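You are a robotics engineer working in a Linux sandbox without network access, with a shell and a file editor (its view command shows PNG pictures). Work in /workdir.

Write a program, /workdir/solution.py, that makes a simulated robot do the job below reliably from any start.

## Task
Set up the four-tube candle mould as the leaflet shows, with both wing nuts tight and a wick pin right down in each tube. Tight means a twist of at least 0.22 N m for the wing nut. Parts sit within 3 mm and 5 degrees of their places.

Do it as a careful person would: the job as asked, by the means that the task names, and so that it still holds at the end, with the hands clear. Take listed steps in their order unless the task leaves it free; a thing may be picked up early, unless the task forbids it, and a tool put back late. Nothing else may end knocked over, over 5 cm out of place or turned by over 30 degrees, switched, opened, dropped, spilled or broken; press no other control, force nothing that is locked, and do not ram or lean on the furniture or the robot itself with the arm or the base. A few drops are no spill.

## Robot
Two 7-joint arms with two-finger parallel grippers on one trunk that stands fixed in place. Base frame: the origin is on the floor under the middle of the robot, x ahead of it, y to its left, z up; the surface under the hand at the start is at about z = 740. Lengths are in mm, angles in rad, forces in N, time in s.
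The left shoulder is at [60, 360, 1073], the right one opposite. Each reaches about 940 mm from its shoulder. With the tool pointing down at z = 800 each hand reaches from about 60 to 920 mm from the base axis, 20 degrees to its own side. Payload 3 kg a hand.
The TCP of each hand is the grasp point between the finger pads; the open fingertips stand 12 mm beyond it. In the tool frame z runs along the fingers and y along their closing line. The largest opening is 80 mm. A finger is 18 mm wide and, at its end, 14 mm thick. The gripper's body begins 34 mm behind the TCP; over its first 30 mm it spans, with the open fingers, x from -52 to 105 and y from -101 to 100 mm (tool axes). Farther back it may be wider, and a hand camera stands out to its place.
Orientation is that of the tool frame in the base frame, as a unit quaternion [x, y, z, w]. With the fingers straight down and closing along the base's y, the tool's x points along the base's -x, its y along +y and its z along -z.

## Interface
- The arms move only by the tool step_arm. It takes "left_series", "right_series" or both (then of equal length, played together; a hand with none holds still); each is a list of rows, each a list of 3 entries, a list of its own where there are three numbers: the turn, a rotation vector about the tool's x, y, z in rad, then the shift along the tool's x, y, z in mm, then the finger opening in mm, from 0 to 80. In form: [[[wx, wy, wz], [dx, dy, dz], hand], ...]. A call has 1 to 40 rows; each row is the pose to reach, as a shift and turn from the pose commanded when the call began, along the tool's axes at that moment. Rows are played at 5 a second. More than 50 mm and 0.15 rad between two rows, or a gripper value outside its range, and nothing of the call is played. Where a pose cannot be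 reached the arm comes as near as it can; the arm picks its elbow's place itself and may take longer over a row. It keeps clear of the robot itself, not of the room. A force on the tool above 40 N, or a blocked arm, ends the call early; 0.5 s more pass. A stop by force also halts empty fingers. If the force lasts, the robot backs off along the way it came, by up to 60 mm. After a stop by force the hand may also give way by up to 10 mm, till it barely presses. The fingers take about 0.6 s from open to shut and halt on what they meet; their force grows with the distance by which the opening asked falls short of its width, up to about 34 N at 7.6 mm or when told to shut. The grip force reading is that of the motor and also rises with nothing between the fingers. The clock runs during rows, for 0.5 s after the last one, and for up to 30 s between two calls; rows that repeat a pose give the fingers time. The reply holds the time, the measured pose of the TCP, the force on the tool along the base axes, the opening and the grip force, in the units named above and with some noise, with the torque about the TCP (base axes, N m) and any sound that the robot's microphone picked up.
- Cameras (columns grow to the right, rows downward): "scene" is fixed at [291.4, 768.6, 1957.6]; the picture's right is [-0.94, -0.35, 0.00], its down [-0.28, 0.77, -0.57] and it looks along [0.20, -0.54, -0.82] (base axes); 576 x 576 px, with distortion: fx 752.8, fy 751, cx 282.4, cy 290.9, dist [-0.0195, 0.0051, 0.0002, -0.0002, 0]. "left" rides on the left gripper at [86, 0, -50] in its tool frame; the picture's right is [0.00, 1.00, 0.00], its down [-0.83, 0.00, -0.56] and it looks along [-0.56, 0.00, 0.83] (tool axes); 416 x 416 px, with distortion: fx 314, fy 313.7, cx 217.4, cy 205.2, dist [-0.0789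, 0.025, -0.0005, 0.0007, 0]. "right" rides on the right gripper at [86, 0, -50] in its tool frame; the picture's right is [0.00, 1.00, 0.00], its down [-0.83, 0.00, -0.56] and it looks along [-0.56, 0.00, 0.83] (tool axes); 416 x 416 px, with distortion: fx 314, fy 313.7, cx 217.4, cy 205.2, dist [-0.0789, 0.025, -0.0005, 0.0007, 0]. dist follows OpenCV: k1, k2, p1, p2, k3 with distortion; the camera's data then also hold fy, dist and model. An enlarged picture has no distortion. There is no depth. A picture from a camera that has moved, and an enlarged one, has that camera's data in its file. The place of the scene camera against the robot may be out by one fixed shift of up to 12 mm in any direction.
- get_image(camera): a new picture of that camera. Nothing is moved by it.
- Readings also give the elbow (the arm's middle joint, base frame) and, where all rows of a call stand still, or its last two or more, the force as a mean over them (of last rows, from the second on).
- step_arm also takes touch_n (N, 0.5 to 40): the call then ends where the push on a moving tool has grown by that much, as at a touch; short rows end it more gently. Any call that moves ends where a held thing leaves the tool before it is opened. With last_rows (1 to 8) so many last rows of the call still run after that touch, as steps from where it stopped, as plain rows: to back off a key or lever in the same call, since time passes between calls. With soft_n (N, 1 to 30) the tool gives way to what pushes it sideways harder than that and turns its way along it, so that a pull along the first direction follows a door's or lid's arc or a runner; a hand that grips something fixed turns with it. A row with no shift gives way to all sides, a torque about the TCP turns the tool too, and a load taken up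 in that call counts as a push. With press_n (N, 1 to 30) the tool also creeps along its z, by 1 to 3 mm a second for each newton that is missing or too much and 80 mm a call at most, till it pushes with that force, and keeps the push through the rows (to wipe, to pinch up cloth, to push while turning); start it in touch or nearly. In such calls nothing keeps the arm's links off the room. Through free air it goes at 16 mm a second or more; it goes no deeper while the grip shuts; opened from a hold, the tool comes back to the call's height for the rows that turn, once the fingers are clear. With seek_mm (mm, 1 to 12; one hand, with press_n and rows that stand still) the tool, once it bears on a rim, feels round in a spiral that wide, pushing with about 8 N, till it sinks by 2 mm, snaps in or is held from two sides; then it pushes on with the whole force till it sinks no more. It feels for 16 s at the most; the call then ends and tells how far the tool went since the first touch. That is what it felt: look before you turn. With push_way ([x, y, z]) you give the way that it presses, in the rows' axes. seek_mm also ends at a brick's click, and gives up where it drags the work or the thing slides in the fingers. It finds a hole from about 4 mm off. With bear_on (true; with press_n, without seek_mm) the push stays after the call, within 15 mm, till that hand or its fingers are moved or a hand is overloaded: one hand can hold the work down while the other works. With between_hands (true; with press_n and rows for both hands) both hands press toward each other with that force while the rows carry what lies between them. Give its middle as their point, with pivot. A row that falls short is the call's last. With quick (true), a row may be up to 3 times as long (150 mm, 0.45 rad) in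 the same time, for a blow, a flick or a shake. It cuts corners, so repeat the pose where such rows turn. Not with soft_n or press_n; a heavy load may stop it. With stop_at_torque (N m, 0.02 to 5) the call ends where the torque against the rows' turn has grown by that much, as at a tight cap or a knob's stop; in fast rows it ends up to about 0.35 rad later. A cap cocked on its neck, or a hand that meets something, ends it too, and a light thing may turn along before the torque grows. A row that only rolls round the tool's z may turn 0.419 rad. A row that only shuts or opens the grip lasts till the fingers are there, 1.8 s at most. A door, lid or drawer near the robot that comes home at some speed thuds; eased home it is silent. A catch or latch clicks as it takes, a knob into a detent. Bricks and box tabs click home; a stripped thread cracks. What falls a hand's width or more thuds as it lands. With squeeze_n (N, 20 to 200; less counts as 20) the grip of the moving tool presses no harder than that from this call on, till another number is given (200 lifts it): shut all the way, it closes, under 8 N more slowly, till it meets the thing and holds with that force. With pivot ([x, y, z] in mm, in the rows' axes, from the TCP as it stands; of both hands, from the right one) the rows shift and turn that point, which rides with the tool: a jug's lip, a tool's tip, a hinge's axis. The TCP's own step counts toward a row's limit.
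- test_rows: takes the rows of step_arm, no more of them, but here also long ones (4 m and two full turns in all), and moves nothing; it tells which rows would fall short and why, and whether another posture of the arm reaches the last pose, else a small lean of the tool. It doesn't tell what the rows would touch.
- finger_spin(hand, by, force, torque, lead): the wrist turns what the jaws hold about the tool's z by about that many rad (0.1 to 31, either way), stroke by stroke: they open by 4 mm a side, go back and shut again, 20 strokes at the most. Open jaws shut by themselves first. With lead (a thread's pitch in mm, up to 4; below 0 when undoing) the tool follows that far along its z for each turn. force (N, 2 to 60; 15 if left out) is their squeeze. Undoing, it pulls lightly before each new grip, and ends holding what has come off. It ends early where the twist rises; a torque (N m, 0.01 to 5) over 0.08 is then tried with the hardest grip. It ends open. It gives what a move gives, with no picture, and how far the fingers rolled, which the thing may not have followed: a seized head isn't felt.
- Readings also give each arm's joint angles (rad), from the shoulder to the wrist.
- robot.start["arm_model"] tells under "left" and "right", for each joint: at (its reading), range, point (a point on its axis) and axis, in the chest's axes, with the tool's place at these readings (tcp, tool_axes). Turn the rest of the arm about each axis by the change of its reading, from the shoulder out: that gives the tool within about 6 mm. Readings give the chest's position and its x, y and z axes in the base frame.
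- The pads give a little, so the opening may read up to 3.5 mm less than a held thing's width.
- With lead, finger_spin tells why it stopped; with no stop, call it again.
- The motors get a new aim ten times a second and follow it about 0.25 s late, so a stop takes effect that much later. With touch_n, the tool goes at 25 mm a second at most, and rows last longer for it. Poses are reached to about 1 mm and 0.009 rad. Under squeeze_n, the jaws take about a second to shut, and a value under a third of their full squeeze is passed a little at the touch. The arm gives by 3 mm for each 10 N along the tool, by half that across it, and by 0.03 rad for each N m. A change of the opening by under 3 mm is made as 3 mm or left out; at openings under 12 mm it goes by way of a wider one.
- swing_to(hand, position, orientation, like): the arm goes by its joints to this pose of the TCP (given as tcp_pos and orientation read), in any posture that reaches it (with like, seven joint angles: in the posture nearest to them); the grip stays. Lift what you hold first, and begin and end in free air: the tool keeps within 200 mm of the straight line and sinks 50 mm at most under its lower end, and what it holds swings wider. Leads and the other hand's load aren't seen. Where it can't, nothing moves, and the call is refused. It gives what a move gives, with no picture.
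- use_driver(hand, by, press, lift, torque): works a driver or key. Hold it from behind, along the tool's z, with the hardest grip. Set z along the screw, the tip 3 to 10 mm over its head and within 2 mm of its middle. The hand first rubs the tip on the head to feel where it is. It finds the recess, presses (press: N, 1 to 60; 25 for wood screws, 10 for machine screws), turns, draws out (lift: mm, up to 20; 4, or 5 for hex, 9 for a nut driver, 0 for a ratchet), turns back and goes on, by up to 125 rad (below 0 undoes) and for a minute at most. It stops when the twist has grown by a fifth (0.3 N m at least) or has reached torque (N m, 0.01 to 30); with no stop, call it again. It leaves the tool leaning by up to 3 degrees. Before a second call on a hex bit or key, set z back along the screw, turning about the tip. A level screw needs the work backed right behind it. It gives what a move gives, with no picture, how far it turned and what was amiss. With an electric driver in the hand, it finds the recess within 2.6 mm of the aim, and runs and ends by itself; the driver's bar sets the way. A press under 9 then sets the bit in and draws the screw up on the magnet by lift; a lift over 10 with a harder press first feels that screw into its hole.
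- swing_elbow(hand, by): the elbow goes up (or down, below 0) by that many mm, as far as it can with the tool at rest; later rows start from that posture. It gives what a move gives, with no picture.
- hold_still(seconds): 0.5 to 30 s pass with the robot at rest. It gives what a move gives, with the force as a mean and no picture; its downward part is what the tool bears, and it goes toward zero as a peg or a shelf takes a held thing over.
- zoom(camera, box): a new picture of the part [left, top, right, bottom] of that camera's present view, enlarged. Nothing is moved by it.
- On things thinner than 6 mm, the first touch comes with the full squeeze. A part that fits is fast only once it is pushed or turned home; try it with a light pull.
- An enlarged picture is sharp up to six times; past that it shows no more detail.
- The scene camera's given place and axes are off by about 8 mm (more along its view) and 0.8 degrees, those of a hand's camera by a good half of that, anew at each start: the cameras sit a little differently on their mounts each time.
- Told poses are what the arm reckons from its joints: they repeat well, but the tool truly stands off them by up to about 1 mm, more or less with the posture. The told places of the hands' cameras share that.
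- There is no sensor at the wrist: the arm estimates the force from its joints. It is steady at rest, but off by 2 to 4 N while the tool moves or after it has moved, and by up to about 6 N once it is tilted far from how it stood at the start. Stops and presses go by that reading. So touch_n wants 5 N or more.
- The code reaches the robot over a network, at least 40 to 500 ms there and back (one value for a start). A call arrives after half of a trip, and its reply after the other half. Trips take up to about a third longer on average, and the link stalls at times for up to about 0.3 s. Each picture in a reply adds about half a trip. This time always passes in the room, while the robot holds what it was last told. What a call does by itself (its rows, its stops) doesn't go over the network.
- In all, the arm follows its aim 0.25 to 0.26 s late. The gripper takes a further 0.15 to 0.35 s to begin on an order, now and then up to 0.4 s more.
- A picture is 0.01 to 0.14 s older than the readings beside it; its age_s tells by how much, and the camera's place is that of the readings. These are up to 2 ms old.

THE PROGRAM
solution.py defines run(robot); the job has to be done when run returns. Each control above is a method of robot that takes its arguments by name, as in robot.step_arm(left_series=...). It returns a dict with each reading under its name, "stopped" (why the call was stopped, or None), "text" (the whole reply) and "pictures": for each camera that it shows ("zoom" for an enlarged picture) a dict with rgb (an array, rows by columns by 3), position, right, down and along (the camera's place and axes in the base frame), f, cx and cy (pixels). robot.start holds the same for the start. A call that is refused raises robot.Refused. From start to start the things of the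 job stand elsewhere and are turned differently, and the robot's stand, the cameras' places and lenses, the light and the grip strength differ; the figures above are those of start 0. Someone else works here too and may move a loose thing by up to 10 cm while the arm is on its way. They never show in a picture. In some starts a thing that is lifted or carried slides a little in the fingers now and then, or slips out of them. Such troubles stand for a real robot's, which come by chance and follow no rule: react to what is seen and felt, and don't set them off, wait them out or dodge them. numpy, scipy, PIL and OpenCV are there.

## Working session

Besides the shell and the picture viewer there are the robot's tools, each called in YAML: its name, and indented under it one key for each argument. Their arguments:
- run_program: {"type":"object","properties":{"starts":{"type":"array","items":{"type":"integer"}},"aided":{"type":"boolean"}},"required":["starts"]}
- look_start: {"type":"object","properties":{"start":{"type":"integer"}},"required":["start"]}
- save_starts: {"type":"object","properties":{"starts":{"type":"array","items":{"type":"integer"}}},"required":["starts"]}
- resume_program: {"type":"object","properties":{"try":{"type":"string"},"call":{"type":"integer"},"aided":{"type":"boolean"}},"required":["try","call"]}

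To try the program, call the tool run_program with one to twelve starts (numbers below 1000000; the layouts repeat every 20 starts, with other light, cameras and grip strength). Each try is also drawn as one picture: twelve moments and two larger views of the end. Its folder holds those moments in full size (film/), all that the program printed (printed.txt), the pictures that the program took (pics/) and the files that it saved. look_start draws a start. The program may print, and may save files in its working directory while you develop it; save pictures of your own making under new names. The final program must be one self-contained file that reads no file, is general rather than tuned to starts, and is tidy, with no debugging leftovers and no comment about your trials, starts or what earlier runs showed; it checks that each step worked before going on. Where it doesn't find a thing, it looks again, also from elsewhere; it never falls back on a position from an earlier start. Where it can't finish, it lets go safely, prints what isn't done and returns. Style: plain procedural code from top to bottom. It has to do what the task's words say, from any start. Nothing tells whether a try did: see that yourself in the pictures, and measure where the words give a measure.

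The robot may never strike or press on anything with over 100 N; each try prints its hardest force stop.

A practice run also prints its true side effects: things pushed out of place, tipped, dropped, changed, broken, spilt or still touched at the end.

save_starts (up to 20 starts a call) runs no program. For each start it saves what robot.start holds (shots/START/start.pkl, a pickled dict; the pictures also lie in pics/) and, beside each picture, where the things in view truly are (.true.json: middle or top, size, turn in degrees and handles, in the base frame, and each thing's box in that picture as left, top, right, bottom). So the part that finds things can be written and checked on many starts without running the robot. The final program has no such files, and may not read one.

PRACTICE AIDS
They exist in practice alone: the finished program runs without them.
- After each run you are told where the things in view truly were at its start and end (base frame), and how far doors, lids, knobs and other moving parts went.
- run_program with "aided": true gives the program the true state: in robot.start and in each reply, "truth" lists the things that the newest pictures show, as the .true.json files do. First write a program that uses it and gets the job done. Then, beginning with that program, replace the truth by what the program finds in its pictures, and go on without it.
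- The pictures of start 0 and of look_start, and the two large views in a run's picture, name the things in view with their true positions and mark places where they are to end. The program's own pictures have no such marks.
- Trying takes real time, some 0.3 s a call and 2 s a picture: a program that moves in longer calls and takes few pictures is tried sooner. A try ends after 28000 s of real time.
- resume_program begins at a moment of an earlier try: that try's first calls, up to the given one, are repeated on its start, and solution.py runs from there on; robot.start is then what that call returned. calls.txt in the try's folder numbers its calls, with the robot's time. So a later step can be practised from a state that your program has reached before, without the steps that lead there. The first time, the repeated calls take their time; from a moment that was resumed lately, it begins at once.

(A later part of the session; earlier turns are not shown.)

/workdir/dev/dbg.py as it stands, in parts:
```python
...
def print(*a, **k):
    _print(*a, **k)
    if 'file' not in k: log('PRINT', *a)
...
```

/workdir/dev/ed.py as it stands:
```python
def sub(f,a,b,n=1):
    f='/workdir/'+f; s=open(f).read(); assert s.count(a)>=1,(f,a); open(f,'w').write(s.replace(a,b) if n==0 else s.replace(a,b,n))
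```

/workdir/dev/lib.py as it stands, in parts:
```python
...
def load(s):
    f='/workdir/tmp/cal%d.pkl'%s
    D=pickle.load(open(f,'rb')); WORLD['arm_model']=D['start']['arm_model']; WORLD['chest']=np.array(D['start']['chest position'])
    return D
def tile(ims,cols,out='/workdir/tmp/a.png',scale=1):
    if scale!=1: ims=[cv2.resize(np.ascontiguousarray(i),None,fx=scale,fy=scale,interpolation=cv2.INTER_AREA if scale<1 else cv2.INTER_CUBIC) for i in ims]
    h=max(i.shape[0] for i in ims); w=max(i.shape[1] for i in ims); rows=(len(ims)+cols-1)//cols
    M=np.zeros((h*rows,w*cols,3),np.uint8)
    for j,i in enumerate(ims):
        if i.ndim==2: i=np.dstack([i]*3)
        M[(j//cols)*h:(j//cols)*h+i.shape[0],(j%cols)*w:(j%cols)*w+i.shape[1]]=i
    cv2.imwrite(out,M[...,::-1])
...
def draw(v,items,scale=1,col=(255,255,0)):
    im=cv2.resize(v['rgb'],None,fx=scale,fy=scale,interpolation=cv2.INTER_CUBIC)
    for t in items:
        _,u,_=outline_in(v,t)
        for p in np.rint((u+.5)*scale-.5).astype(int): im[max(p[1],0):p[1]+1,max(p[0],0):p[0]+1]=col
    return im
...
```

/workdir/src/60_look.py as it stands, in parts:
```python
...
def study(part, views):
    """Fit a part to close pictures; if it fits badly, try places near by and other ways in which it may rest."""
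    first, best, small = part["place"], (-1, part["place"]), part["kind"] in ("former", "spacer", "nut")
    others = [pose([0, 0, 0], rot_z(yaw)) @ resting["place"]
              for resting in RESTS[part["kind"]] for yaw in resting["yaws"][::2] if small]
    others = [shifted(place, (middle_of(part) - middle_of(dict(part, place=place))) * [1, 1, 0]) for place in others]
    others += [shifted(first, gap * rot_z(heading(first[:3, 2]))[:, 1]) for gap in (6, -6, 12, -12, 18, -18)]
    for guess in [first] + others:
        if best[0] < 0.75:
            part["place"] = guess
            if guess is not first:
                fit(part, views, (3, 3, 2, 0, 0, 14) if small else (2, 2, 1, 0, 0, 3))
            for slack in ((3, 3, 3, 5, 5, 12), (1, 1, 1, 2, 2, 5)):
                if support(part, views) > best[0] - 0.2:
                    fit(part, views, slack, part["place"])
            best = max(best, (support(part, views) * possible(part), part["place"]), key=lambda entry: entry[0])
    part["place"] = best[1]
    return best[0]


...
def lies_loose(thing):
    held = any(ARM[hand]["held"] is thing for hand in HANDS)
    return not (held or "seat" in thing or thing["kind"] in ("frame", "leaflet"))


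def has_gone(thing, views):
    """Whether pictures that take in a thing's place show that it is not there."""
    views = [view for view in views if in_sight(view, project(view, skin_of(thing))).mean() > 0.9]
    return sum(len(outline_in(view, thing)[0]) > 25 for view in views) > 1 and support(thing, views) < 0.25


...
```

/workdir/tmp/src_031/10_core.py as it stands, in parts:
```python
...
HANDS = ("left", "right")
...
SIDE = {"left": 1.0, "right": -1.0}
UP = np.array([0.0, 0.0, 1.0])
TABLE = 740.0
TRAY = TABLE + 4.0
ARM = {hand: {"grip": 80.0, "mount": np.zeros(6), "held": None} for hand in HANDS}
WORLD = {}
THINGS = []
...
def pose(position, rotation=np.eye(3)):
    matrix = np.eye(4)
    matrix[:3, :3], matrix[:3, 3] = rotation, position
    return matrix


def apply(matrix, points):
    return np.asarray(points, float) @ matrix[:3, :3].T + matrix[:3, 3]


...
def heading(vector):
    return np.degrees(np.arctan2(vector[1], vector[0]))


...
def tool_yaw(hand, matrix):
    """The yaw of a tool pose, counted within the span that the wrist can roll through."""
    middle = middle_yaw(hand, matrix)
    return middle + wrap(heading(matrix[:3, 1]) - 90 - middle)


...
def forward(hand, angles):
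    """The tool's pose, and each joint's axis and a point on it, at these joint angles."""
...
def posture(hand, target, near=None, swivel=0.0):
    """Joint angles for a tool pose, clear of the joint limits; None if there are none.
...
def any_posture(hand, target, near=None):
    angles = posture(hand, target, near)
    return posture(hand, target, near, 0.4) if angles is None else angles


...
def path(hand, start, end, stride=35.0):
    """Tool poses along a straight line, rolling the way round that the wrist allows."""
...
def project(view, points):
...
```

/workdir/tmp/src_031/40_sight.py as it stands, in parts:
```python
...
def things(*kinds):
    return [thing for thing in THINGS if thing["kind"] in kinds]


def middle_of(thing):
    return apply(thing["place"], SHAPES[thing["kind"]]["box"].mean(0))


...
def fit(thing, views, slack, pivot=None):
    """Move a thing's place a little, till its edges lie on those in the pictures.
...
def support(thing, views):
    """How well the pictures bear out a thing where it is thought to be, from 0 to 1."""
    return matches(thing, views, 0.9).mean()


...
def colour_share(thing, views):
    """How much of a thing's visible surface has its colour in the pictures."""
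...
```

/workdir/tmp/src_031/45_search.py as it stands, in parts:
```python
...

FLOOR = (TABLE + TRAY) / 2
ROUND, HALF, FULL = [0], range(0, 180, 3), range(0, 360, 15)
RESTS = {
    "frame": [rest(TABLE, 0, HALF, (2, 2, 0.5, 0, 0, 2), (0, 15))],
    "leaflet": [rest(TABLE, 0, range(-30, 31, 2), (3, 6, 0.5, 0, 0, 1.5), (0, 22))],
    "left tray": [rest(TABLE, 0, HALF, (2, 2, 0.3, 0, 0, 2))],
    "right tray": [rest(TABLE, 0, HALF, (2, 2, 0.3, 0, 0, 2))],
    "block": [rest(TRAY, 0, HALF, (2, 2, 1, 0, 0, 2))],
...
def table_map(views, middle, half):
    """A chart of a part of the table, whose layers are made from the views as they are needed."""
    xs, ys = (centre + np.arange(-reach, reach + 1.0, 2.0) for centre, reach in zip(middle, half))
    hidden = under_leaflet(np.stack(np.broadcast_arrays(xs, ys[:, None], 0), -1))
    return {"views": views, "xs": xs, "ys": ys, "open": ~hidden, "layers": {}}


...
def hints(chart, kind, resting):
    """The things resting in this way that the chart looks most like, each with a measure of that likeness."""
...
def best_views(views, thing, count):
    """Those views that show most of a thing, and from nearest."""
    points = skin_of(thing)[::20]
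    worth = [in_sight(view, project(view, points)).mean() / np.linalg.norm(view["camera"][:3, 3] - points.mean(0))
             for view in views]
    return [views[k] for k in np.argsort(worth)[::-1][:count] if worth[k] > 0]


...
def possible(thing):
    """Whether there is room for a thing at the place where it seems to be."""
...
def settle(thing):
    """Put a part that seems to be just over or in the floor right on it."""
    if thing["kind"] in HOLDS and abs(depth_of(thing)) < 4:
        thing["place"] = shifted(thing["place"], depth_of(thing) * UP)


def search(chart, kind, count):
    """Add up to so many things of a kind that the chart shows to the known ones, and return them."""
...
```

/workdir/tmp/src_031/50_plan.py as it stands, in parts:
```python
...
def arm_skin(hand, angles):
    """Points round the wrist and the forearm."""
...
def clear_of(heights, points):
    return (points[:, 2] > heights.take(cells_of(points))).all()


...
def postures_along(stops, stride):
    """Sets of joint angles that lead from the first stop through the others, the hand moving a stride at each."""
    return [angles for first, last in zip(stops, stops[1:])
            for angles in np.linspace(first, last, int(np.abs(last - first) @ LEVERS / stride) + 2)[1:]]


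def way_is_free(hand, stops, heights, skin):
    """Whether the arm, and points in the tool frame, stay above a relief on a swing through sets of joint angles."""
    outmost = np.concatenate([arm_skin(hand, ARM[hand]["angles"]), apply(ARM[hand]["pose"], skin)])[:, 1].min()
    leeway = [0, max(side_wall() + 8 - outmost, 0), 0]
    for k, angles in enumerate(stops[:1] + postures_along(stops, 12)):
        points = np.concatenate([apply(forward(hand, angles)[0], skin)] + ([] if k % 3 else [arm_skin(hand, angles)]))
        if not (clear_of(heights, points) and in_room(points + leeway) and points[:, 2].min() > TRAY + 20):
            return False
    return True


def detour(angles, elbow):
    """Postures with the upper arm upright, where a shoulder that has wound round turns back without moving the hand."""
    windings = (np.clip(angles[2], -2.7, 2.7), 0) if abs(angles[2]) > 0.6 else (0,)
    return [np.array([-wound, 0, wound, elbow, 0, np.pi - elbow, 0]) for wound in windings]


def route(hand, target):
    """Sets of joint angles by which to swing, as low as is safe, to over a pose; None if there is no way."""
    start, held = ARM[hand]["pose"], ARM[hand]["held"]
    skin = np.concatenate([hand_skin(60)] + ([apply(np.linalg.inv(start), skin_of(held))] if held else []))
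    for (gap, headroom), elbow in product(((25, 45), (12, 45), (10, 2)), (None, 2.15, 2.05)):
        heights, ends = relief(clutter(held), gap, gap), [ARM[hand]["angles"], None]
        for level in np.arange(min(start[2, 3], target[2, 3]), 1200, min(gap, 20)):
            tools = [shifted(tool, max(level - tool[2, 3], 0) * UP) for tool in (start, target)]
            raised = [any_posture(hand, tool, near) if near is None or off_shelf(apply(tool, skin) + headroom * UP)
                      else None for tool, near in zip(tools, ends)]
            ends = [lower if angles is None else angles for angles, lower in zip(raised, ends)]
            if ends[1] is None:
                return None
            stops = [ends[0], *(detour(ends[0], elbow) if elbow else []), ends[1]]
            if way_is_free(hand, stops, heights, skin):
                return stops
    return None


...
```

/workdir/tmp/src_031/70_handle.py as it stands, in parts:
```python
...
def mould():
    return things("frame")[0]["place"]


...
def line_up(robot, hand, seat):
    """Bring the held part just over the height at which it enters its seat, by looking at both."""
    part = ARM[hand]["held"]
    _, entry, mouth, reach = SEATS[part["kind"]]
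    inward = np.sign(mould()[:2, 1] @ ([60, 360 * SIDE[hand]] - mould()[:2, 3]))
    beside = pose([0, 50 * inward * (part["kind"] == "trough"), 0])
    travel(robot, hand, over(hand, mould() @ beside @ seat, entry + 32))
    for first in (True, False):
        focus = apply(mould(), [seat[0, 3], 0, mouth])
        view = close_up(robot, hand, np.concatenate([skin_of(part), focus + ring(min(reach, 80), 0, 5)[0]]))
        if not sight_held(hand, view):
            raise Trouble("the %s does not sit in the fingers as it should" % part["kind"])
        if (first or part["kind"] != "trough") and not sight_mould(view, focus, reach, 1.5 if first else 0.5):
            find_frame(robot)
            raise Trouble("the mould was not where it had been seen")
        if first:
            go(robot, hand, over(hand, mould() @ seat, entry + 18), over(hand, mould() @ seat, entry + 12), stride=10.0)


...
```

```bash
cd /workdir; export OMP_NUM_THREADS=1 OPENBLAS_NUM_THREADS=1; python3 dev/mk_find.py 031; ls tmp/find | grep 031_ ; cat > tmp/v1.py <<'E'
import sys; sys.path.insert(0,'dev')
from lib import *
ims=[]
for n in (111,112,114):
    F=pickle.load(open('runs/031_start133/fits/%d.pkl'%n,'rb'))
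    for v in F['views']: ims.append(cv2.resize(v['rgb'],(300,300)))
for f in sorted(glob.glob('tmp/find/031_133_05[01]*nut*')):
    D=pickle.load(open(f,'rb'))
    for v in D['views']:
        u=project(v,[445,-82,750]).astype(int); ims.append(cv2.resize(v['rgb'][u[1]-37:u[1]+38,u[0]-37:u[0]+38],(300,300),interpolation=cv2.INTER_CUBIC))
tile(ims[:12],4)
E
python3 tmp/v1.py
```

```text
031_126_0285_nut.pkl
031_131_0161_tube.pkl
031_133_0045_former.pkl
031_133_0474_nut.pkl
031_133_0507_nut.pkl
031_133_0519_nut.pkl
031_133_0535_nut.pkl
031_133_0554_nut.pkl
031_133_0570_nut.pkl
031_133_0588_nut.pkl
031_133_0605_nut.pkl
031_133_0622_nut.pkl
031_133_0635_nut.pkl
031_133_0654_nut.pkl
031_133_0666_nut.pkl
031_133_0681_nut.pkl
031_135_0661_pin.pkl
```

View /workdir/tmp/a.png

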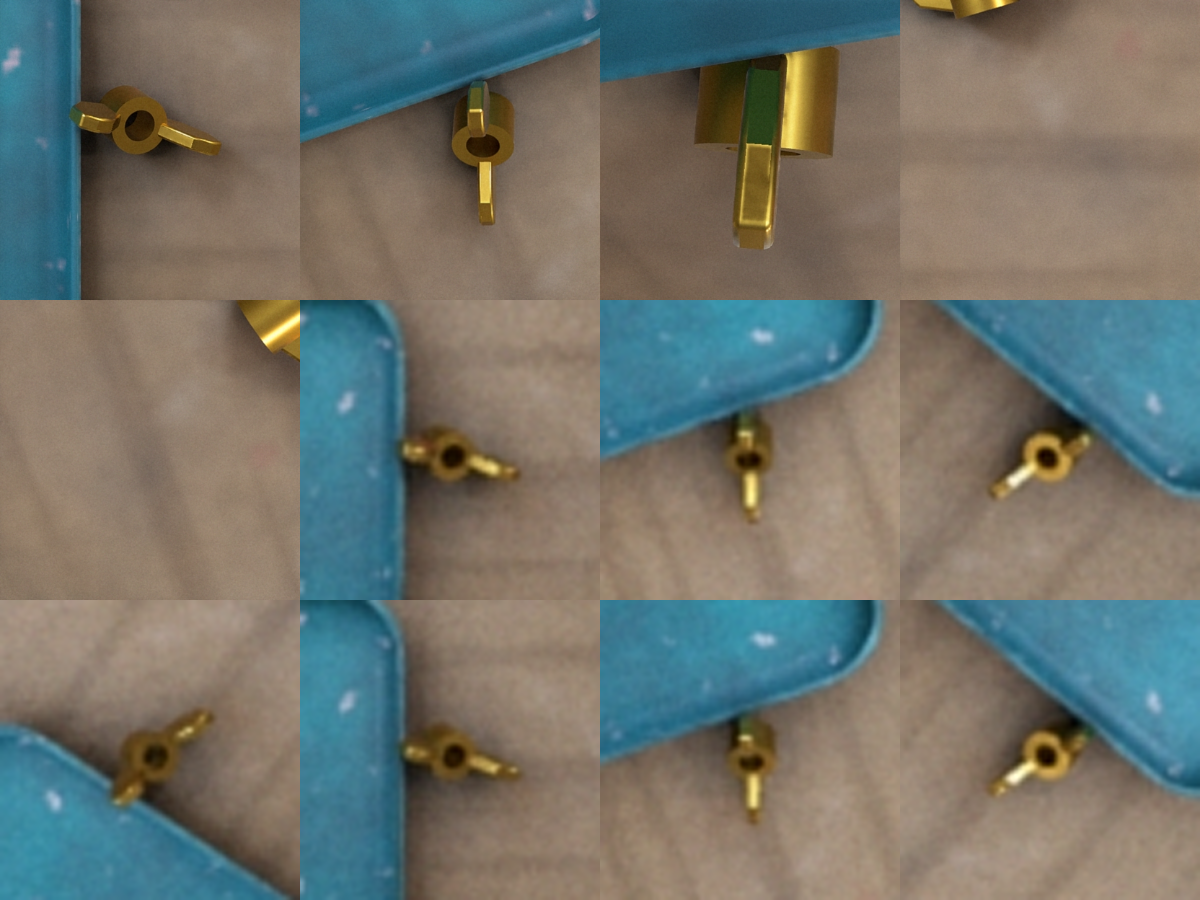

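```bash
cd /workdir; export OMP_NUM_THREADS=1 OPENBLAS_NUM_THREADS=1; ls tmp/find | sed 's/.*_//' | sort | uniq -c; cat > tmp/c1.py <<'E'
import sys,os; sys.path.insert(0,'dev')
from lib import *
from multiprocessing import Pool
cv2.setNumThreads(1)
def one(f):
    D=pickle.load(open(f,'rb')); WORLD.update(D['WORLD']); THINGS[:]=D['THINGS']; kind=D['kind']; count=D['count']
    chart=table_map(D['views'],D['spot'],(230,230)); THINGS[:]=[t for t in THINGS if not (lies_loose(t) and has_gone(t,D['views']))]
    L=[]
    for resting in RESTS[kind]:
        hinted = [each for k, each in enumerate(hints(chart, kind, resting)) if k <= count or possible(each[1])]
        for hint, thing in hinted[:count + 4]:
            views = best_views(chart["views"], thing, 5)
            fit(thing, views, resting["slack"])
            edges = support(thing, views); settle(thing)
            c=colour_share(thing, views)
            if edges>0.15 and c>0.1: L.append((hint*edges,hint,edges,c,possible(thing),np.round(middle_of(thing)).astype(int)))
    L.sort(key=lambda e:-e[0]); O=[]
    for e in L:
        if e[4] and all(np.linalg.norm(e[5]-o[5])>25 for o in O): O.append(e)
    return '%s %s '%(os.path.basename(f)[:-4],D['was'][:22])+' | '.join('h%.2f e%.2f c%.2f %s'%(e[1],e[2],e[3],e[5][:2]) for e in O[:2])
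if __name__=='__main__':
    with Pool(2) as p:
        for r in p.imap(one,[f for a in sys.argv[1:] for f in sorted(glob.glob('tmp/find/*%s*'%a))]): print(r,flush=True)
E
timeout 560 python3 tmp/c1.py nut spacer former
```

```text
     50 former.pkl
     30 nut.pkl
     24 pin.pkl
     49 spacer.pkl
     15 trough.pkl
     43 tube.pkl
023_41_0430_nut [([423, -253, 752], 90 h0.21 e0.63 c0.37 [ 423 -253]
023_55_0304_nut [([306, -180, 748], 91 h0.35 e0.58 c0.88 [ 306 -180] | h0.06 e0.19 c0.34 [ 333 -176]
023_55_0339_nut [([305, -179, 748], 93 h0.38 e0.59 c0.94 [ 305 -179]
023_71_0285_nut [([537, -251, 755], 0) h0.19 e0.54 c0.41 [ 537 -251]
024_29_0446_nut [([540, -135, 751], 0) h0.27 e0.49 c0.81 [ 540 -135]
024_29_0471_nut [([540, -134, 751], 0) h0.29 e0.48 c0.77 [ 540 -134]
024_75_0323_nut [([363, -263, 755], 0) h0.18 e0.55 c0.34 [ 363 -263]
024_75_0344_nut [([384, -330, 755], 0) h0.18 e0.58 c0.38 [ 384 -330]
025_81_0272_nut [([494, -199, 755], 0) h0.15 e0.56 c0.35 [ 494 -199]
028_53_0451_nut [([584, -197, 755], 0) h0.18 e0.53 c0.36 [ 584 -197]
028_72_0427_nut [([668, -256, 752], 89 h0.33 e0.67 c0.70 [ 668 -256]
028_72_0461_nut [([648, -268, 755], 0) h0.15 e0.54 c0.53 [ 648 -268]
029_65_0480_nut [([508, -221, 755], 0) h0.23 e0.55 c0.46 [ 508 -221]
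029_65_0513_nut [([513, -149, 749], 86 h0.17 e0.57 c0.81 [ 513 -148]
029_74_0565_nut [([439, -141, 755], 0) h0.18 e0.50 c0.45 [ 439 -141]
030_76_0619_nut [([543, -215, 755], 0) h0.19 e0.51 c0.40 [ 543 -215]
031_126_0285_nut [([353, -283, 755], 0) 
031_133_0474_nut [([515, -204, 752], 93 
031_133_0507_nut [] h0.14 e0.37 c0.72 [446 -81]
031_133_0519_nut [] h0.12 e0.32 c0.72 [446 -81]
031_133_0535_nut [] h0.09 e0.40 c0.41 [455 -82]
031_133_0554_nut [] 
031_133_0570_nut [] 
031_133_0588_nut [] 
031_133_0605_nut [] 
031_133_0622_nut [] 
031_133_0635_nut [] 
031_133_0654_nut [] h0.13 e0.36 c0.70 [446 -81]
031_133_0666_nut [] h0.12 e0.36 c0.77 [446 -81]
031_133_0681_nut [] h0.09 e0.40 c0.40 [455 -82]
028_54_0245_spacer [([483, -248, 752], 0) h0.05 e0.19 c0.66 [248 -73]
028_54_0259_spacer [([483, -248, 752], 0) h0.05 e0.19 c0.63 [250 -74] | h0.02 e0.16 c0.81 [246 -47]
028_54_0273_spacer [([483, -248, 752], 0) h0.04 e0.22 c0.66 [248 -73]
028_54_0286_spacer [([483, -248, 752], 0) h0.05 e0.21 c0.63 [250 -72] | h0.01 e0.16 c0.25 [ 244 -229]
028_54_0299_spacer [([483, -248, 752], 0) h0.05 e0.23 c0.65 [249 -73] | h0.03 e0.18 c0.95 [242 -47]
028_54_0312_spacer [([483, -248, 752], 0) h0.04 e0.20 c0.60 [250 -73]
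028_54_0326_spacer [([483, -248, 752], 0) h0.06 e0.23 c0.67 [248 -72]
028_54_0339_spacer [([483, -248, 752], 0) h0.04 e0.19 c0.60 [250 -74] | h0.02 e0.15 c0.80 [246 -49]
028_54_0353_spacer [([483, -248, 752], 0) h0.05 e0.37 c0.78 [246 -71]
028_54_0367_spacer [([483, -248, 752], 0) h0.06 e0.20 c0.68 [250 -72] | h0.02 e0.17 c0.72 [247 -45]
028_54_0381_spacer [([483, -248, 752], 0) h0.06 e0.32 c0.80 [245 -71]
028_54_0394_spacer [([483, -248, 752], 0) h0.06 e0.30 c0.72 [247 -72]
029_63_0388_spacer [] h0.07 e0.19 c0.47 [337 -58]
029_63_0400_spacer [] h0.05 e0.27 c0.44 [317 378] | h0.07 e0.17 c0.53 [335 -59]
029_63_0414_spacer [] h0.06 e0.63 c0.92 [480 -91]
029_63_0432_spacer [([484, -259, 752], 0) h0.46 e0.89 c0.47 [ 484 -259]
029_65_0258_spacer [([712, -210, 748], 0) h0.28 e0.54 c0.43 [ 713 -211]
029_65_0290_spacer [([540, -129, 748], 0) h0.19 e0.91 c0.28 [ 540 -129] | h0.02 e0.52 c0.14 [666 149]
029_65_0312_spacer [([713, -211, 749], 89 h0.32 e0.55 c0.62 [ 713 -211]
029_65_0363_spacer [([693, -36, 749], 89) h0.30 e0.57 c0.62 [ 712 -211]
029_65_0384_spacer [([738, -247, 749], 89 h0.25 e0.60 c0.41 [ 712 -211] | h0.07 e0.18 c0.83 [718 174]
029_65_0406_spacer [([693, -34, 749], 89) h0.29 e0.58 c0.60 [ 712 -211] | h0.03 e0.18 c0.15 [ 963 -469]
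029_74_0430_spacer [] h0.03 e0.20 c0.17 [286  42]
029_74_0442_spacer [] h0.03 e0.17 c0.22 [284  38]
029_74_0455_spacer [] 
029_74_0469_spacer [([684, 60, 749], 89)] h0.07 e0.22 c0.70 [921 333] | h0.04 e0.15 c0.43 [840 239]
029_74_0490_spacer [([685, 60, 749], 89)] h0.09 e0.24 c0.91 [824 252]
029_74_0511_spacer [([687, 70, 749], 89)] h0.11 e0.17 c0.94 [819 239]
029_78_0349_spacer [([568, -153, 752], 0) h0.31 e0.87 c0.28 [ 568 -153]
029_79_0547_spacer [] 
029_79_0559_spacer [] h0.04 e0.17 c0.53 [358  18]
029_79_0577_spacer [([572, -171, 752], 0) h0.45 e0.88 c0.58 [ 572 -171] | h0.05 e0.16 c0.74 [388 -17]
029_79_0611_spacer [] 
030_62_0418_spacer [([606, -263, 752], 0) h0.50 e0.89 c0.61 [ 606 -263]
030_62_0455_spacer [([599, -283, 752], 0) h0.47 e0.91 c0.58 [ 599 -283]
030_63_0329_spacer [([548, -108, 760], 89 h0.14 e0.66 c0.47 [ 548 -108]
030_63_0348_spacer [([548, -108, 760], 89 h0.15 e0.65 c0.44 [ 548 -108] | h0.02 e0.23 c0.27 [ 784 -294]
030_63_0368_spacer [] h0.14 e0.67 c0.42 [ 548 -108] | h0.02 e0.25 c0.30 [ 784 -294]
030_63_0381_spacer [([548, -108, 761], 89 h0.28 e0.65 c0.60 [ 548 -108] | h0.05 e0.22 c0.40 [ 311 -317]
030_63_0401_spacer [] h0.02 e0.26 c0.35 [ 784 -295]
030_63_0414_spacer [([549, -108, 760], 89 
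030_64_0331_spacer [([579, -211, 752], 0) h0.48 e0.88 c0.54 [ 579 -211] | h0.03 e0.17 c0.36 [ 803 -253]
030_64_0385_spacer [([486, -185, 752], 0) h0.50 e0.87 c0.63 [ 486 -185] | h0.05 e0.38 c0.51 [247 -56]
030_64_0418_spacer [([485, -186, 752], 0) h0.52 e0.89 c0.60 [ 485 -186]
030_67_0258_spacer [([567, -224, 752], 0) h0.44 e0.89 c0.56 [ 567 -224]
030_67_0292_spacer [([568, -167, 752], 0) h0.43 e0.91 c0.43 [ 568 -167]
030_67_0345_spacer [([589, -186, 752], 0) h0.47 e0.89 c0.52 [ 589 -186]
030_67_0381_spacer [([596, -191, 752], 0) h0.45 e0.92 c0.49 [ 596 -191] | h0.03 e0.23 c0.17 [448  93]
030_76_0436_spacer [([545, -270, 752], 0) h0.49 e0.88 c0.56 [ 545 -270]
023_46_0043_former [([445, 275, 759], 0)] h0.47 e0.77 c0.87 [445 275]
025_40_0107_former [([494, 368, 759], 0)] h0.48 e0.78 c0.85 [494 368]
025_47_0100_former [([437, 300, 759], 0)] h0.47 e0.78 c0.85 [437 300] | h0.01 e0.19 c0.10 [473 287]
025_48_0109_former [([429, 320, 759], 0)] h0.49 e0.81 c0.84 [429 320]
025_48_0130_former [([460, 413, 759], 0)] h0.49 e0.80 c0.84 [460 413]
025_48_0170_former [([379, 376, 759], 0)] h0.50 e0.81 c0.83 [379 376]
025_95_0088_former [([403, 246, 759], 0)] h0.48 e0.78 c0.84 [403 246]
028_43_0053_former [([710, 73, 755], 180) h0.48 e0.78 c0.96 [710  73]
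028_43_0239_former [([652, 80, 755], 180) h0.51 e0.84 c0.96 [652  80]
028_43_0358_former [([652, 79, 755], 180) h0.50 e0.83 c0.97 [652  79]
028_53_0047_former [([422, 444, 759], 0)] h0.48 e0.78 c0.85 [422 444]
029_63_0074_former [([429, 200, 759], 0)] h0.46 e0.76 c0.80 [429 200]
029_65_0045_former [([665, 216, 755], 0)] h0.47 e0.76 c0.97 [665 216] | h0.04 e0.15 c0.20 [662 188]
029_69_0139_former [([612, 172, 755], 0)] h0.43 e0.70 c0.95 [612 172]
029_74_0048_former [([414, 480, 759], 0)] h0.48 e0.79 c0.85 [414 480]
029_74_0082_former [] h0.00 e0.48 c0.23 [329 263]
029_74_0098_former [] 
029_74_0113_former [([436, 303, 759], 0)] h0.47 e0.77 c0.84 [436 303]
029_74_0205_former [([265, 242, 755], 0)] h0.16 e0.70 c0.90 [265 242]
029_74_0233_former [([257, 226, 755], 0)] h0.47 e0.76 c0.97 [257 226]
029_76_0068_former [([392, 375, 759], 0)] h0.48 e0.77 c0.84 [392 375]
029_76_0108_former [] 
029_76_0120_former [] 
029_76_0134_former [] 
```

```bash
cd /workdir; export OMP_NUM_THREADS=1 OPENBLAS_NUM_THREADS=1; cat dev/ed.py; cat > tmp/e1.py <<'E'
import sys; sys.path.insert(0,'dev')
from ed import sub
sub('src/45_search.py','''            edges = support(thing, views)
            settle(thing)
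            if possible(thing) and edges > 0.4 and colour_share(thing, views) > (0.24 if edges < 0.75 else 0.1):
''','''            edges = support(thing, views)
            settle(thing)
            least = 0.25 if kind in SMALL and hint > 0.08 else 0.4
            if possible(thing) and edges > least and colour_share(thing, views) > (0.24 if edges < 0.75 else 0.1):
''')
sub('src/45_search.py','''FLOOR = (TABLE + TRAY) / 2
''','''# These may also come to rest aslant, caught by a tray's rim.
SMALL = ("former", "spacer", "nut")
FLOOR = (TABLE + TRAY) / 2
''')
sub('src/60_look.py','''part["kind"] in ("former", "spacer", "nut")''','''part["kind"] in SMALL''')
E
python3 tmp/e1.py; cat > tmp/s1.py <<'E'
import sys; sys.path.insert(0,'dev')
from lib import *
F=pickle.load(open('runs/031_start133/fits/111.pkl','rb')); ims=[]
for f in sorted(glob.glob('tmp/find/031_133_05[013]*nut*')):
    D=pickle.load(open(f,'rb')); WORLD.update(D['WORLD']); THINGS[:]=D['THINGS']
    chart=table_map(D['views'],D['spot'],(230,230)); R=search(chart,'nut',1); t=R[0]; t0=time.time()
    print(t['place'][:3,2:].T); s=study(t,F['views']); print(s,t['place'][:3].T,time.time()-t0)
    ims+=[draw(v,[t],1,(255,0,0)) for v in F['views']]
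tile(ims,2)
E
python3 tmp/s1.py
```

```text
def sub(f,a,b,n=1):
    f='/workdir/'+f; s=open(f).read(); assert s.count(a)>=1,(f,a); open(f,'w').write(s.replace(a,b) if n==0 else s.replace(a,b,n))
[[  0.     0.     1.  ]
 [446.2  -80.95 740.  ]]
0.6647300401886567 [[  0.23   0.87  -0.45]
 [ -0.95   0.29   0.08]
 [  0.2    0.41   0.89]
 [443.25 -85.16 744.83]] 12.73822832107544
[[  0.     0.     1.  ]
 [446.4  -81.12 740.  ]]
0.6642880544027193 [[  0.23   0.86  -0.45]
 [ -0.95   0.29   0.08]
 [  0.2    0.41   0.89]
 [443.25 -85.18 744.88]] 14.424421548843384
[[  0.81   0.58  -0.06]
 [445.46 -88.36 748.62]]
0.6638730124522164 [[  0.23   0.86  -0.45]
 [ -0.95   0.29   0.08]
 [  0.2    0.41   0.89]
 [443.23 -85.18 744.93]] 13.390239477157593
```

View /workdir/tmp/a.png

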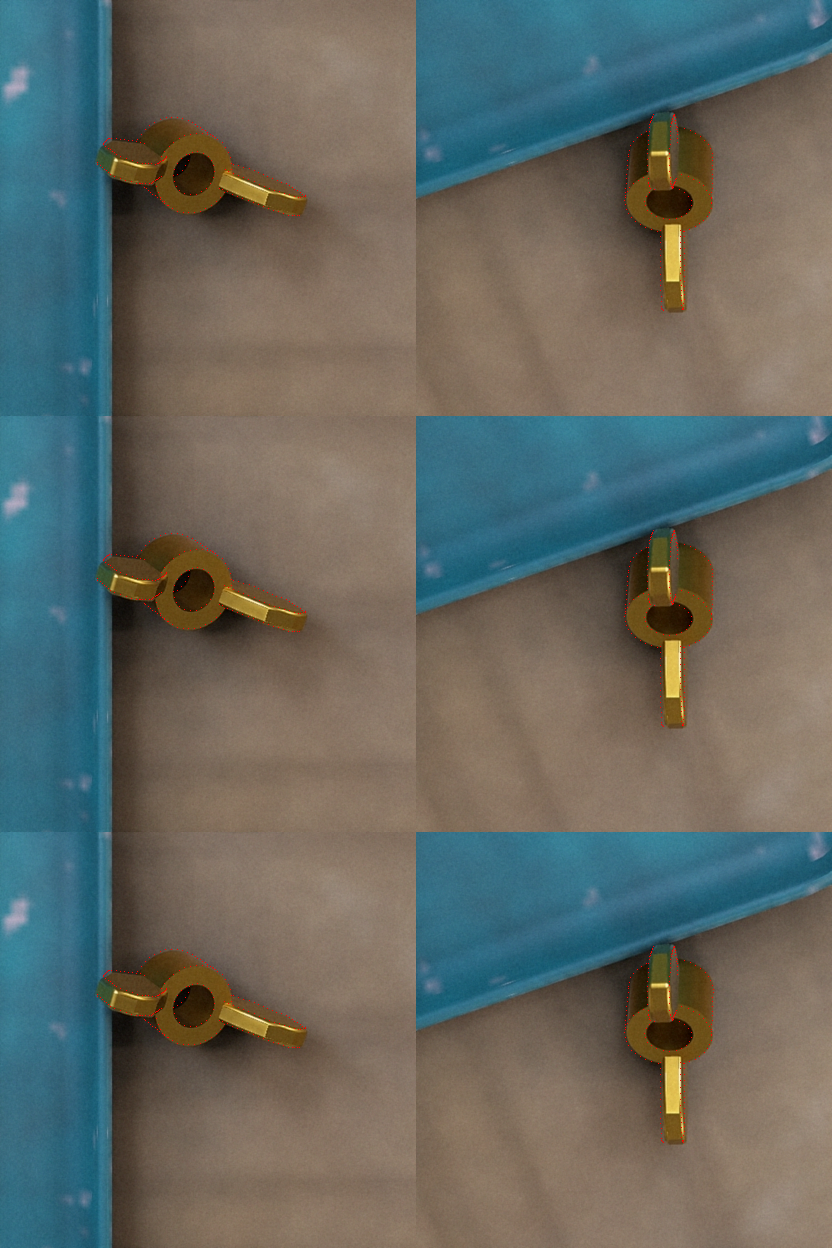

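```bash
cd /workdir; export OMP_NUM_THREADS=1 OPENBLAS_NUM_THREADS=1; grep -n "off_shelf\|in_room\|side_wall\|middle_yaw" src/*.py dev/*.py | grep -v "^dev/why" | cut -c1-170; cat dev/t_plan.py; cat src/75_nuts.py
```

```text
src/10_core.py:81:def middle_yaw(hand, matrix):
src/10_core.py:88:    middle = middle_yaw(hand, matrix)
src/10_core.py:113:    azimuth = middle_yaw(hand, target) + 45 * SIDE[hand]
src/50_plan.py:69:def side_wall():
src/50_plan.py:73:def off_shelf(points):
src/50_plan.py:79:def in_room(points):
src/50_plan.py:80:    return (points[:, 1] > side_wall()).all() and (points[:, 0] < 1000).all() and off_shelf(points)
src/50_plan.py:115:    if cost >= bound or abs(tool_yaw(hand, tool) - middle_yaw(hand, tool)) > 157:
src/50_plan.py:120:    if (points[:, 2] < floor).any() or not in_room(points + slanted * run_in):
src/50_plan.py:133:    if spare[3] < 0.09 or not (clear_of(around["reliefs"][-1], arm) and in_room(arm) and arm[:, 2].min() > TRAY + 25):
src/50_plan.py:148:    leeway = [0, max(side_wall() + 8 - outmost, 0), 0]
src/50_plan.py:151:        if not (clear_of(heights, points) and in_room(points + leeway) and points[:, 2].min() > TRAY + 20):
src/50_plan.py:170:            raised = [any_posture(hand, tool, near) if near is None or off_shelf(apply(tool, skin) + headroom * UP)
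src/85_push.py:15:            if not (clear_of(heights, points) and in_room(points) and table.take(cells_of(points)).any()):
dev/t_fall.py:23:        if clear_of(H,q*[1,1,0]+(floor_at(c)+1)*UP) and in_room(q-[0,15,0]) and q[:,0].min()>270: break
dev/x_sway.py:6:    log('wall',side_wall())
dev/x_sway.py:13:            if arm_skin(h,ARM[h]['angles'])[:,1].min()<side_wall()+25: break
import sys; sys.path.insert(0,'dev')
from lib import *
from multiprocessing import Pool
cv2.setNumThreads(1)
def sethand(h,T):
    q=any_posture(h,T)
    if q is None: q=any_posture(h,T,ARM[h]['angles']); print('  harness: no nominal posture',S[0],h,T[:3,3],q,flush=True)
    if q is None: T=PARK[h]; q=posture(h,T)
    ARM[h].update(pose=T,angles=q)
    if ARM[h]['held']: ARM[h]['held']['place']=T@ARM[h]['hold']
def do(P,up):
    th=P['thing']; h=P['hand']; T0=P['tool']; hold=np.linalg.inv(T0)@th['place']; T1=P['goal']@np.linalg.inv(hold); sethand(OTHER[h],PARK[OTHER[h]])
    txt='%s%s%.1f/%d%s'%(th['kind'][:2],h[0].upper(),P['cost'],lean_of(T0),'s'*P['slanted'])
    if isinstance(P['width'],int): txt+='P%d'%P['width']
    if not upright(th): txt+='>%d^%d'%(lean_of(T1),np.degrees(np.arccos(P['goal'][2,2]*.99999)))
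    way=way_out(T0,P['slanted']); rise=rise_over(th,T0,way); back=max(RUN_IN*P['slanted'],rise+20)
    if route(h,shifted(T0,back*way)) is None: txt+='(R0)'; pickle.dump(dict(ARM=ARM,WORLD=WORLD,THINGS=THINGS,hand=h,target=shifted(T0,back*way)),open('tmp/noroute%da%s.pkl'%(S[0],th['kind']),'wb'))
    lift=70 if th['kind']=='pin' and upright(th) else back-15
    ARM[h].update(held=th,hold=hold); sethand(h,shifted(T0,4*UP+lift*way))
    if th['kind']=='nut' and P['seat'] is not None:
        _,st=best_sweep([h],th,P["seat"],np.linalg.inv(hold),165)
        if st is None: txt+='(SWEEP)'
        else: T1=mould()@st@np.linalg.inv(hold)
    if route(h,shifted(T1,up*UP)) is None: txt+='(R1)'; pickle.dump(dict(ARM=ARM,WORLD=WORLD,THINGS=THINGS,hand=h,target=shifted(T1,up*UP)),open('tmp/noroute%d.pkl'%S[0],'wb'))
    sethand(h,T1); ARM[h]['held']=None; sethand(h,shifted(T1,50*UP)); th['moves']=th.get('moves',0)+1
    return txt
S=[0]
def one(s):
    S[0]=s; sign=1 if s<20 else -1; s=s%20
    D=load(s); THINGS[:]=pickle.load(open('tmp/things%d.pkl'%s,'rb')); o=[]; t0=time.time()
    for t in things('pin'):
        if abs(depth_of(t))<4: t['place']=shifted(t['place'],depth_of(t)*UP)
    for t in things('nut'):
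        if not upright(t): t['place']=t['place']@pose([0,0,0],rot_z(roll_of(t)+16.5*sign))
    for h in HANDS: ARM[h]['held']=None; sethand(h,PARK[h])
    steps=[('former',x) for x in (-78,78,-26,26)]+[('tube',x) for x in (-78,78,-26,26)]+[('trough',0)]+[(k,x) for k in ('spacer','nut') for x in STUDS]+[('pin',x) for x in SLOTS]
    for kind,x in steps:
        if len(sys.argv)>2 and kind not in sys.argv[2]:
            th=[t for t in things(kind) if 'seat' not in t][0]; th['seat']=seat_of(kind,x); th['place']=mould()@th['seat']; continue
        for k in range(8):
            P=next_move(kind,x)
            if not P:
                pickle.dump(THINGS,open('tmp/stuck%d%s.pkl'%(s,kind),'wb'))
                o.append(kind+'NONE'); th=[t for t in things(kind) if 'seat' not in t][0]; th['seat']=seat_of(kind,x); th['place']=mould()@th['seat']; break
            th=P['thing']; tube=th['kind']=='pin' and P['goal'][2,2]>.8
            if P['seat'] is not None:
                tx=do(P,SEATS[kind][1]+32); th['seat']=P['seat']; th['place']=mould()@th['seat']
                if P['cost']>8 or '(' in tx or kind=='nut': o.append(tx)
                if kind=='nut':
                    hh=best_sweep([P['hand'],OTHER[P['hand']]],th,th['seat'],FLAT_GRIP,210)[0]
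                    if hh!=P['hand']: o.append('(RATCHET %s)'%hh)
                break
            o.append('~'+do(P,32+122*tube)); g=P['goal']; th['place']=g
            if g[2,2]>0.8: th['place']=pose([*g[:2,3],TABLE+137.2 if tube else floor_at(g[:3,3])],rot_z(heading(g[:3,0])))
        else: o.append(kind+'LOOP')
    print(S[0],'%.0fs'%(time.time()-t0),' '.join(o),flush=True)
if __name__=='__main__':
    with Pool(2) as p: p.map(one,eval(sys.argv[1]),1)


# ---------------------------------------------------------------- the wing nuts

THREAD = 1.25
# The twist to be felt, in N m: the 0.22 that is asked for, and a margin for the error of the reading.
TIGHT = 0.36
FIRST_TURN = 165
# The tool's pose in a nut's frame with the fingers shut on the hub, one on each side of the wings.
FLAT_GRIP = pose([0, 0, 15.5], tool_down(0))


def best_sweep(hands, nut, seat, grip, span):
    """The first hand that can turn a nut clockwise by a span of degrees, and the nut's seat at the start; or None."""
    around, seats = surroundings(nut), spun(seat, 15)
    for hand in hands:
        tools = [mould() @ place @ grip for place in seats]
        costs = np.array([pose_cost(hand, tool, False, 52, around, np.inf) for tool in tools])
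        totals = np.full(len(seats), np.inf)
        for k in range(len(seats)):
            window = k - np.arange(span // 15 + 1)
            if tool_yaw(hand, tools[k]) > tool_yaw(hand, tools[window[-1]]):
                totals[k] = costs[window].max() + costs[window].mean()
        if np.isfinite(totals.min()):
            return hand, seats[totals.argmin()]
    return None, None


def start_nut(robot, hand, seat):
    """Set the held nut on its stud and turn it till a light pull shows that the thread has caught."""
    nut = ARM[hand]["held"]
    _, seat = best_sweep([hand], nut, seat, np.linalg.inv(ARM[hand]["hold"]), FIRST_TURN)
    if seat is None:
        raise Trouble("there is no room to start the wing nut")
    line_up(robot, hand, seat)
    creep(robot, hand, over(hand, mould() @ seat, SEATS["nut"][1] + 3), over(hand, mould() @ seat, 0), stride=1.0)
    turns = [nudge([0, 0, 0, 0, 0, -angle], pose(nut["place"][:3, 3])) for angle in np.linspace(0, FIRST_TURN, 22)]
    press(robot, hand, [each @ ARM[hand]["pose"] for each in turns], 5)
    low = ARM[hand]["pose"]
    creep(robot, hand, shifted(low, 7 * UP), stride=1.0)
    if not is_at(hand, low, 3.5):
        go(robot, hand, shifted(ARM[hand]["pose"], 25 * UP), stride=10.0)
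        raise Trouble("the wing nut did not catch its thread")
    nut["seat"] = np.linalg.inv(mould()) @ pose(nut["place"][:3, 3], rot_z(heading(nut["place"][:3, 0])))
    nut["hand"] = hand
    let_go(robot, hand)


def sight_nut(robot, hand, nut):
    """Correct a nut's height on its stud and the way its wings point."""
    views, guess = [close_up(robot, hand, skin_of(nut))], nut["place"]
    for spin in (12, 45, 90, 135):
        nut["place"] = guess @ pose([0, 0, 0], rot_z(spin))
        fit(nut, views, (0.6, 0.6, 0.8, 0, 0, 18))
        fit(nut, views, (0.3, 0.3, 0.4, 0, 0, 4))
        if support(nut, views) > 0.55:
            nut["place"] = pose([*guess[:2, 3], (guess[2, 3] + nut["place"][2, 3]) / 2], nut["place"][:3, :3])
            nut["seat"] = np.linalg.inv(mould()) @ nut["place"]
            return
    nut["place"] = guess
    raise Trouble("the wing nut does not show on its stud")


def roll_to(robot, hand, yaw, step, **options):
    """Roll an upright tool round its own axis to a yaw, and return the twist that it feels there at rest."""
    angle = tool_yaw(hand, ARM[hand]["pose"]) - yaw
    count = int(abs(angle) / step) + 1
    rolls = [pose([0, 0, 0], rot_z(angle * min(k / count, 1))) for k in range(1, count + 3)]
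    play(robot, {hand: [ARM[hand]["pose"] @ roll for roll in rolls]}, **options)
    return ARM[hand]["moment"][2]


def stroke(robot, hand, nut, last, idle):
    """Grip a nut and turn it as far as the last yaw, or till it is tight; let go, and return its twist."""
    yaw = first = tool_yaw(hand, ARM[hand]["pose"])
    height, twist = height_over(nut, seat_of("nut", 0)), idle
    fingers(robot, hand, 0)
    for _ in range(40):
        if 11 < ARM[hand]["opening"] < 19 and yaw > last + 3 and twist - idle < TIGHT + 0.1:
            if twist - idle > 0.1:
                twist = roll_to(robot, hand, yaw - 5, 6)
            else:
                roll_to(robot, hand, last, 22 if height > 2 else 7, stop_at_torque=0.6)
                twist = roll_to(robot, hand, tool_yaw(hand, ARM[hand]["pose"]) - 3, 6)
            yaw = tool_yaw(hand, ARM[hand]["pose"])
    held = ARM[hand]["pose"]
    fingers(robot, hand, 54)
    pulled = (held - ARM[hand]["pose"])[:2, 3]
    nut["place"] = pose(nut["place"][:3, 3] + [*(0.6 * pulled), -min(THREAD * (first - yaw) / 360, max(height, 0))],
                        rot_z(yaw - first) @ nut["place"][:3, :3])
    return twist


def tighten(robot, nut):
    """Run a nut down its stud, half a turn at a time, till the twist that it takes shows it to be tight."""
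    span = 210
    carry_parts(things("frame")[0])
    hand, first = best_sweep([nut["hand"], OTHER[nut["hand"]]], nut, nut["seat"], FLAT_GRIP, span)
    if hand is None:
        raise Trouble("there is no room to tighten the wing nut")
    last, idle = tool_yaw(hand, mould() @ first @ FLAT_GRIP) - span, None

    def astride():
        yaw = last + span - (last + span - heading(nut["place"][:3, 0])) % 180
        return pose(apply(nut["place"], FLAT_GRIP[:3, 3]), tool_down(yaw))

    travel(robot, hand, shifted(astride(), 40 * UP), 54)
    sight_nut(robot, hand, nut)
    go(robot, hand, shifted(astride(), 40 * UP), shifted(astride(), 20 * UP))
    for _ in range(26):
        roll_to(robot, hand, tool_yaw(hand, astride()), 22)
        go(robot, hand, astride(), stride=8.0)
        twist = stroke(robot, hand, nut, last, ARM[hand]["moment"][2] if idle is None else idle)
        idle = ARM[hand]["moment"][2]
        sight_nut(robot, hand, nut)
        if twist - idle > TIGHT:
            nut["tight"] = height_over(nut, seat_of("nut", 0)) < 2
            break
    go(robot, hand, shifted(ARM[hand]["pose"], 45 * UP), stride=10.0)
    if not nut.get("tight"):
        raise Trouble("the wing nut did not come tight on its spacer")
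```

```bash
cd /workdir; export OMP_NUM_THREADS=1 OPENBLAS_NUM_THREADS=1; cat > tmp/e2.py <<'E'
import sys; sys.path.insert(0,'dev')
from ed import sub
sub('src/10_core.py','''def middle_yaw(hand, matrix):
    """The yaw at which the wrist is in the middle of its roll, at the place of a tool pose."""
    return heading(matrix[:3, 3] - [60, 360 * SIDE[hand], 0]) - 45 * SIDE[hand]
''','''def bearing(hand, matrix):
    return heading(matrix[:2, 3] - SHOULDER[hand])


def middle_yaw(hand, matrix):
    """The yaw at which the wrist is in the middle of its roll, at the place of a tool pose."""
    return bearing(hand, matrix) - 45 * SIDE[hand]
''')
sub('src/10_core.py','''    azimuth = middle_yaw(hand, target) + 45 * SIDE[hand]
    roll = SIDE[hand] * (tool_yaw(hand, target) - azimuth)
    elbow_on_top = np.array([-SIDE[hand] * np.radians(azimuth), 0.3, 0, 2.0, 0, 0.8, np.radians(roll)])
    angles = elbow_on_top if near is None else near
''','''    inward, yaw = -SIDE[hand] * np.radians([bearing(hand, target), tool_yaw(hand, target)])
    angles = np.array([inward, 0.3, 0, 2.0, 0, 0.8, inward - yaw]) if near is None else near
''')
sub('src/10_core.py','''UP = np.array''','''SHOULDER = {hand: np.array([60.0, 360.0 * SIDE[hand]]) for hand in HANDS}
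UP = np.array''')
sub('src/70_handle.py','([60, 360 * SIDE[hand]] - mould()[:2, 3])','(SHOULDER[hand] - mould()[:2, 3])')
sub('src/50_plan.py','''def side_wall():
    return min([-530] + [tray["place"][1, 3] - 255 for tray in things("right tray")])


def off_shelf(points):
    """Whether points stay off the shelf over the table's back, and the brackets at its ends."""
    x, y, z = points.T
    return ((x < 680) | (z < np.where(np.abs(y) < 450, 1372, 1330))).all()


def in_room(points):
    return (points[:, 1] > side_wall()).all() and (points[:, 0] < 1000).all() and off_shelf(points)
''','''def overstep(points):
    """How far points pass the limits set by the side wall, the back wall, and the shelf with its end brackets."""
    x, y, z = points.T
    side_wall = min([-530] + [tray["place"][1, 3] - 255 for tray in things("right tray")])
    shelf = np.minimum(x - 680, np.maximum(z - 1372, np.minimum(z - 1330, np.abs(y) - 450)))
    return np.array([side_wall - y.min(), x.max() - 1000, shelf.max()])


def in_room(points, leeway=0.0):
    return (overstep(points) < leeway).all()
''')
sub('src/50_plan.py','''    outmost = np.concatenate([arm_skin(hand, ARM[hand]["angles"]), apply(ARM[hand]["pose"], skin)])[:, 1].min()
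    leeway = [0, max(side_wall() + 8 - outmost, 0), 0]
    for k, angles in enumerate(stops[:1] + postures_along(stops, 12)):
        points = np.concatenate([apply(forward(hand, angles)[0], skin)] + ([] if k % 3 else [arm_skin(hand, angles)]))
        if not (clear_of(heights, points) and in_room(points + leeway) and points[:, 2].min() > TRAY + 20):
            return False
    return True


def detour(angles, elbow):
    """Postures with the upper arm upright, where a shoulder that has wound round turns back without moving the hand."""
    windings = (np.clip(angles[2], -2.7, 2.7), 0) if abs(angles[2]) > 0.6 else (0,)
    return [np.array([-wound, 0, wound, elbow, 0, np.pi - elbow, 0]) for wound in windings]
''','''    def points_at(angles, with_arm):
        return np.concatenate([apply(forward(hand, angles)[0], skin)] + ([arm_skin(hand, angles)] if with_arm else []))

    leeway = np.maximum(overstep(points_at(ARM[hand]["angles"], True)) + [8, 8, 3], 0)
    for k, angles in enumerate(stops[:1] + postures_along(stops, 12)):
        points = points_at(angles, k % 3 == 0)
        if not (clear_of(heights, points) and in_room(points, leeway) and points[:, 2].min() > TRAY + 20):
            return False
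    return True


def detour(hand, ends, elbow):
    """Drawn-in postures between two others; with the upper arm upright, a shoulder that has wound round turns back."""
    first, last = (np.clip(-SIDE[hand] * np.radians(bearing(hand, forward(hand, end)[0])), 0, 0.8) for end in ends)
    wound = np.clip(ends[0][2], first - 2.7, 2.7) * (abs(ends[0][2]) > 0.6)
    return [np.array([inward - twist, 0, twist, elbow, 0, np.pi - elbow, 0])
            for inward, twist in ((first, wound), (last, 0))]
''')
sub('src/50_plan.py','''            raised = [any_posture(hand, tool, near) if near is None or off_shelf(apply(tool, skin) + headroom * UP)
                      else None for tool, near in zip(tools, ends)]
''','''            raised = [any_posture(hand, tool, near) if near is None or overstep(apply(tool, skin) + headroom * UP)[2] < 0
                      else None for tool, near in zip(tools, ends)]
''')
sub('src/50_plan.py','detour(ends[0], elbow)','detour(hand, ends, elbow)')
E
python3 tmp/e2.py; awk 'length>120' src/*.py; grep -n "360 \* SIDE" src/*.py; python3 tmp/rt.py runs/031_start131/noroute_0161.pkl runs/031_start131/noroute_0179.pkl runs/031_start132/noroute_0747.pkl
cat > tmp/p1.py <<'E'
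import sys; sys.path.insert(0,'dev')
from lib import *
for f in sys.argv[1:]:
    S=pickle.load(open(f,'rb')); ARM.update(S['ARM']); WORLD.update(S['WORLD']); THINGS[:]=S['THINGS']; hand=S['hand']; target=S['target']
    for d in (90,60,30,10,0):
        T=target@pose([0,0,d]); print(d,T[:3,3],posture(hand,T),posture(hand,T,None,0.4))
    q=posture(hand,target@pose([0,0,90]),None,.4); print(posture(hand,target,q,0),posture(hand,target,q,.4))
E
python3 tmp/p1.py runs/031_start135/noroute_008[45].pkl
```

```text
            raised = [any_posture(hand, tool, near) if near is None or overstep(apply(tool, skin) + headroom * UP)[2] < 0
runs/031_start131/noroute_0161.pkl [array([ 682.,  318., 1076.]), array([676., 397., 902.])] 0s
runs/031_start131/noroute_0179.pkl [array([ 682.,  318., 1076.]), array([ 596.,  324., 1041.]), array([ 597.,  340., 1041.]), array([ 330.,  350., 1330.])] 0s
runs/031_start132/noroute_0747.pkl None 1s
90 [323.68 319.81 776.29] [-0.02  0.22  0.    2.78 -2.45  0.08 -0.46] [ 0.14  0.23 -0.13  2.76 -2.53  0.05 -0.33]
60 [317.66 318.2  805.64] [-0.1   0.07  0.    2.89 -2.12  0.04 -0.86] [ 0.04  0.07 -0.13  2.88 -2.15  0.03 -0.82]
30 [311.63 316.58 834.98] None None
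10 [307.62 315.51 854.54] None None
0 [305.61 314.97 864.33] None None
None [-1.14 -0.4   1.09  2.92 -2.12 -0.37 -0.74]
90 [323.88 321.31 776.29] [ 0.31  0.22  0.    2.77  2.48  0.07 -2.69] [ 0.14  0.23  0.13  2.75  2.59  0.05 -2.85]
60 [318.48 324.43 805.64] [ 0.4   0.07  0.    2.88  2.18  0.03 -2.3 ] [ 0.26  0.08  0.13  2.87  2.2   0.02 -2.33]
30 [313.08 327.55 834.98] None None
10 [309.47 329.63 854.54] None None
0 [307.67 330.67 864.33] None None
None [ 1.42 -0.39 -1.07  2.93  2.12 -0.36 -2.35]
```

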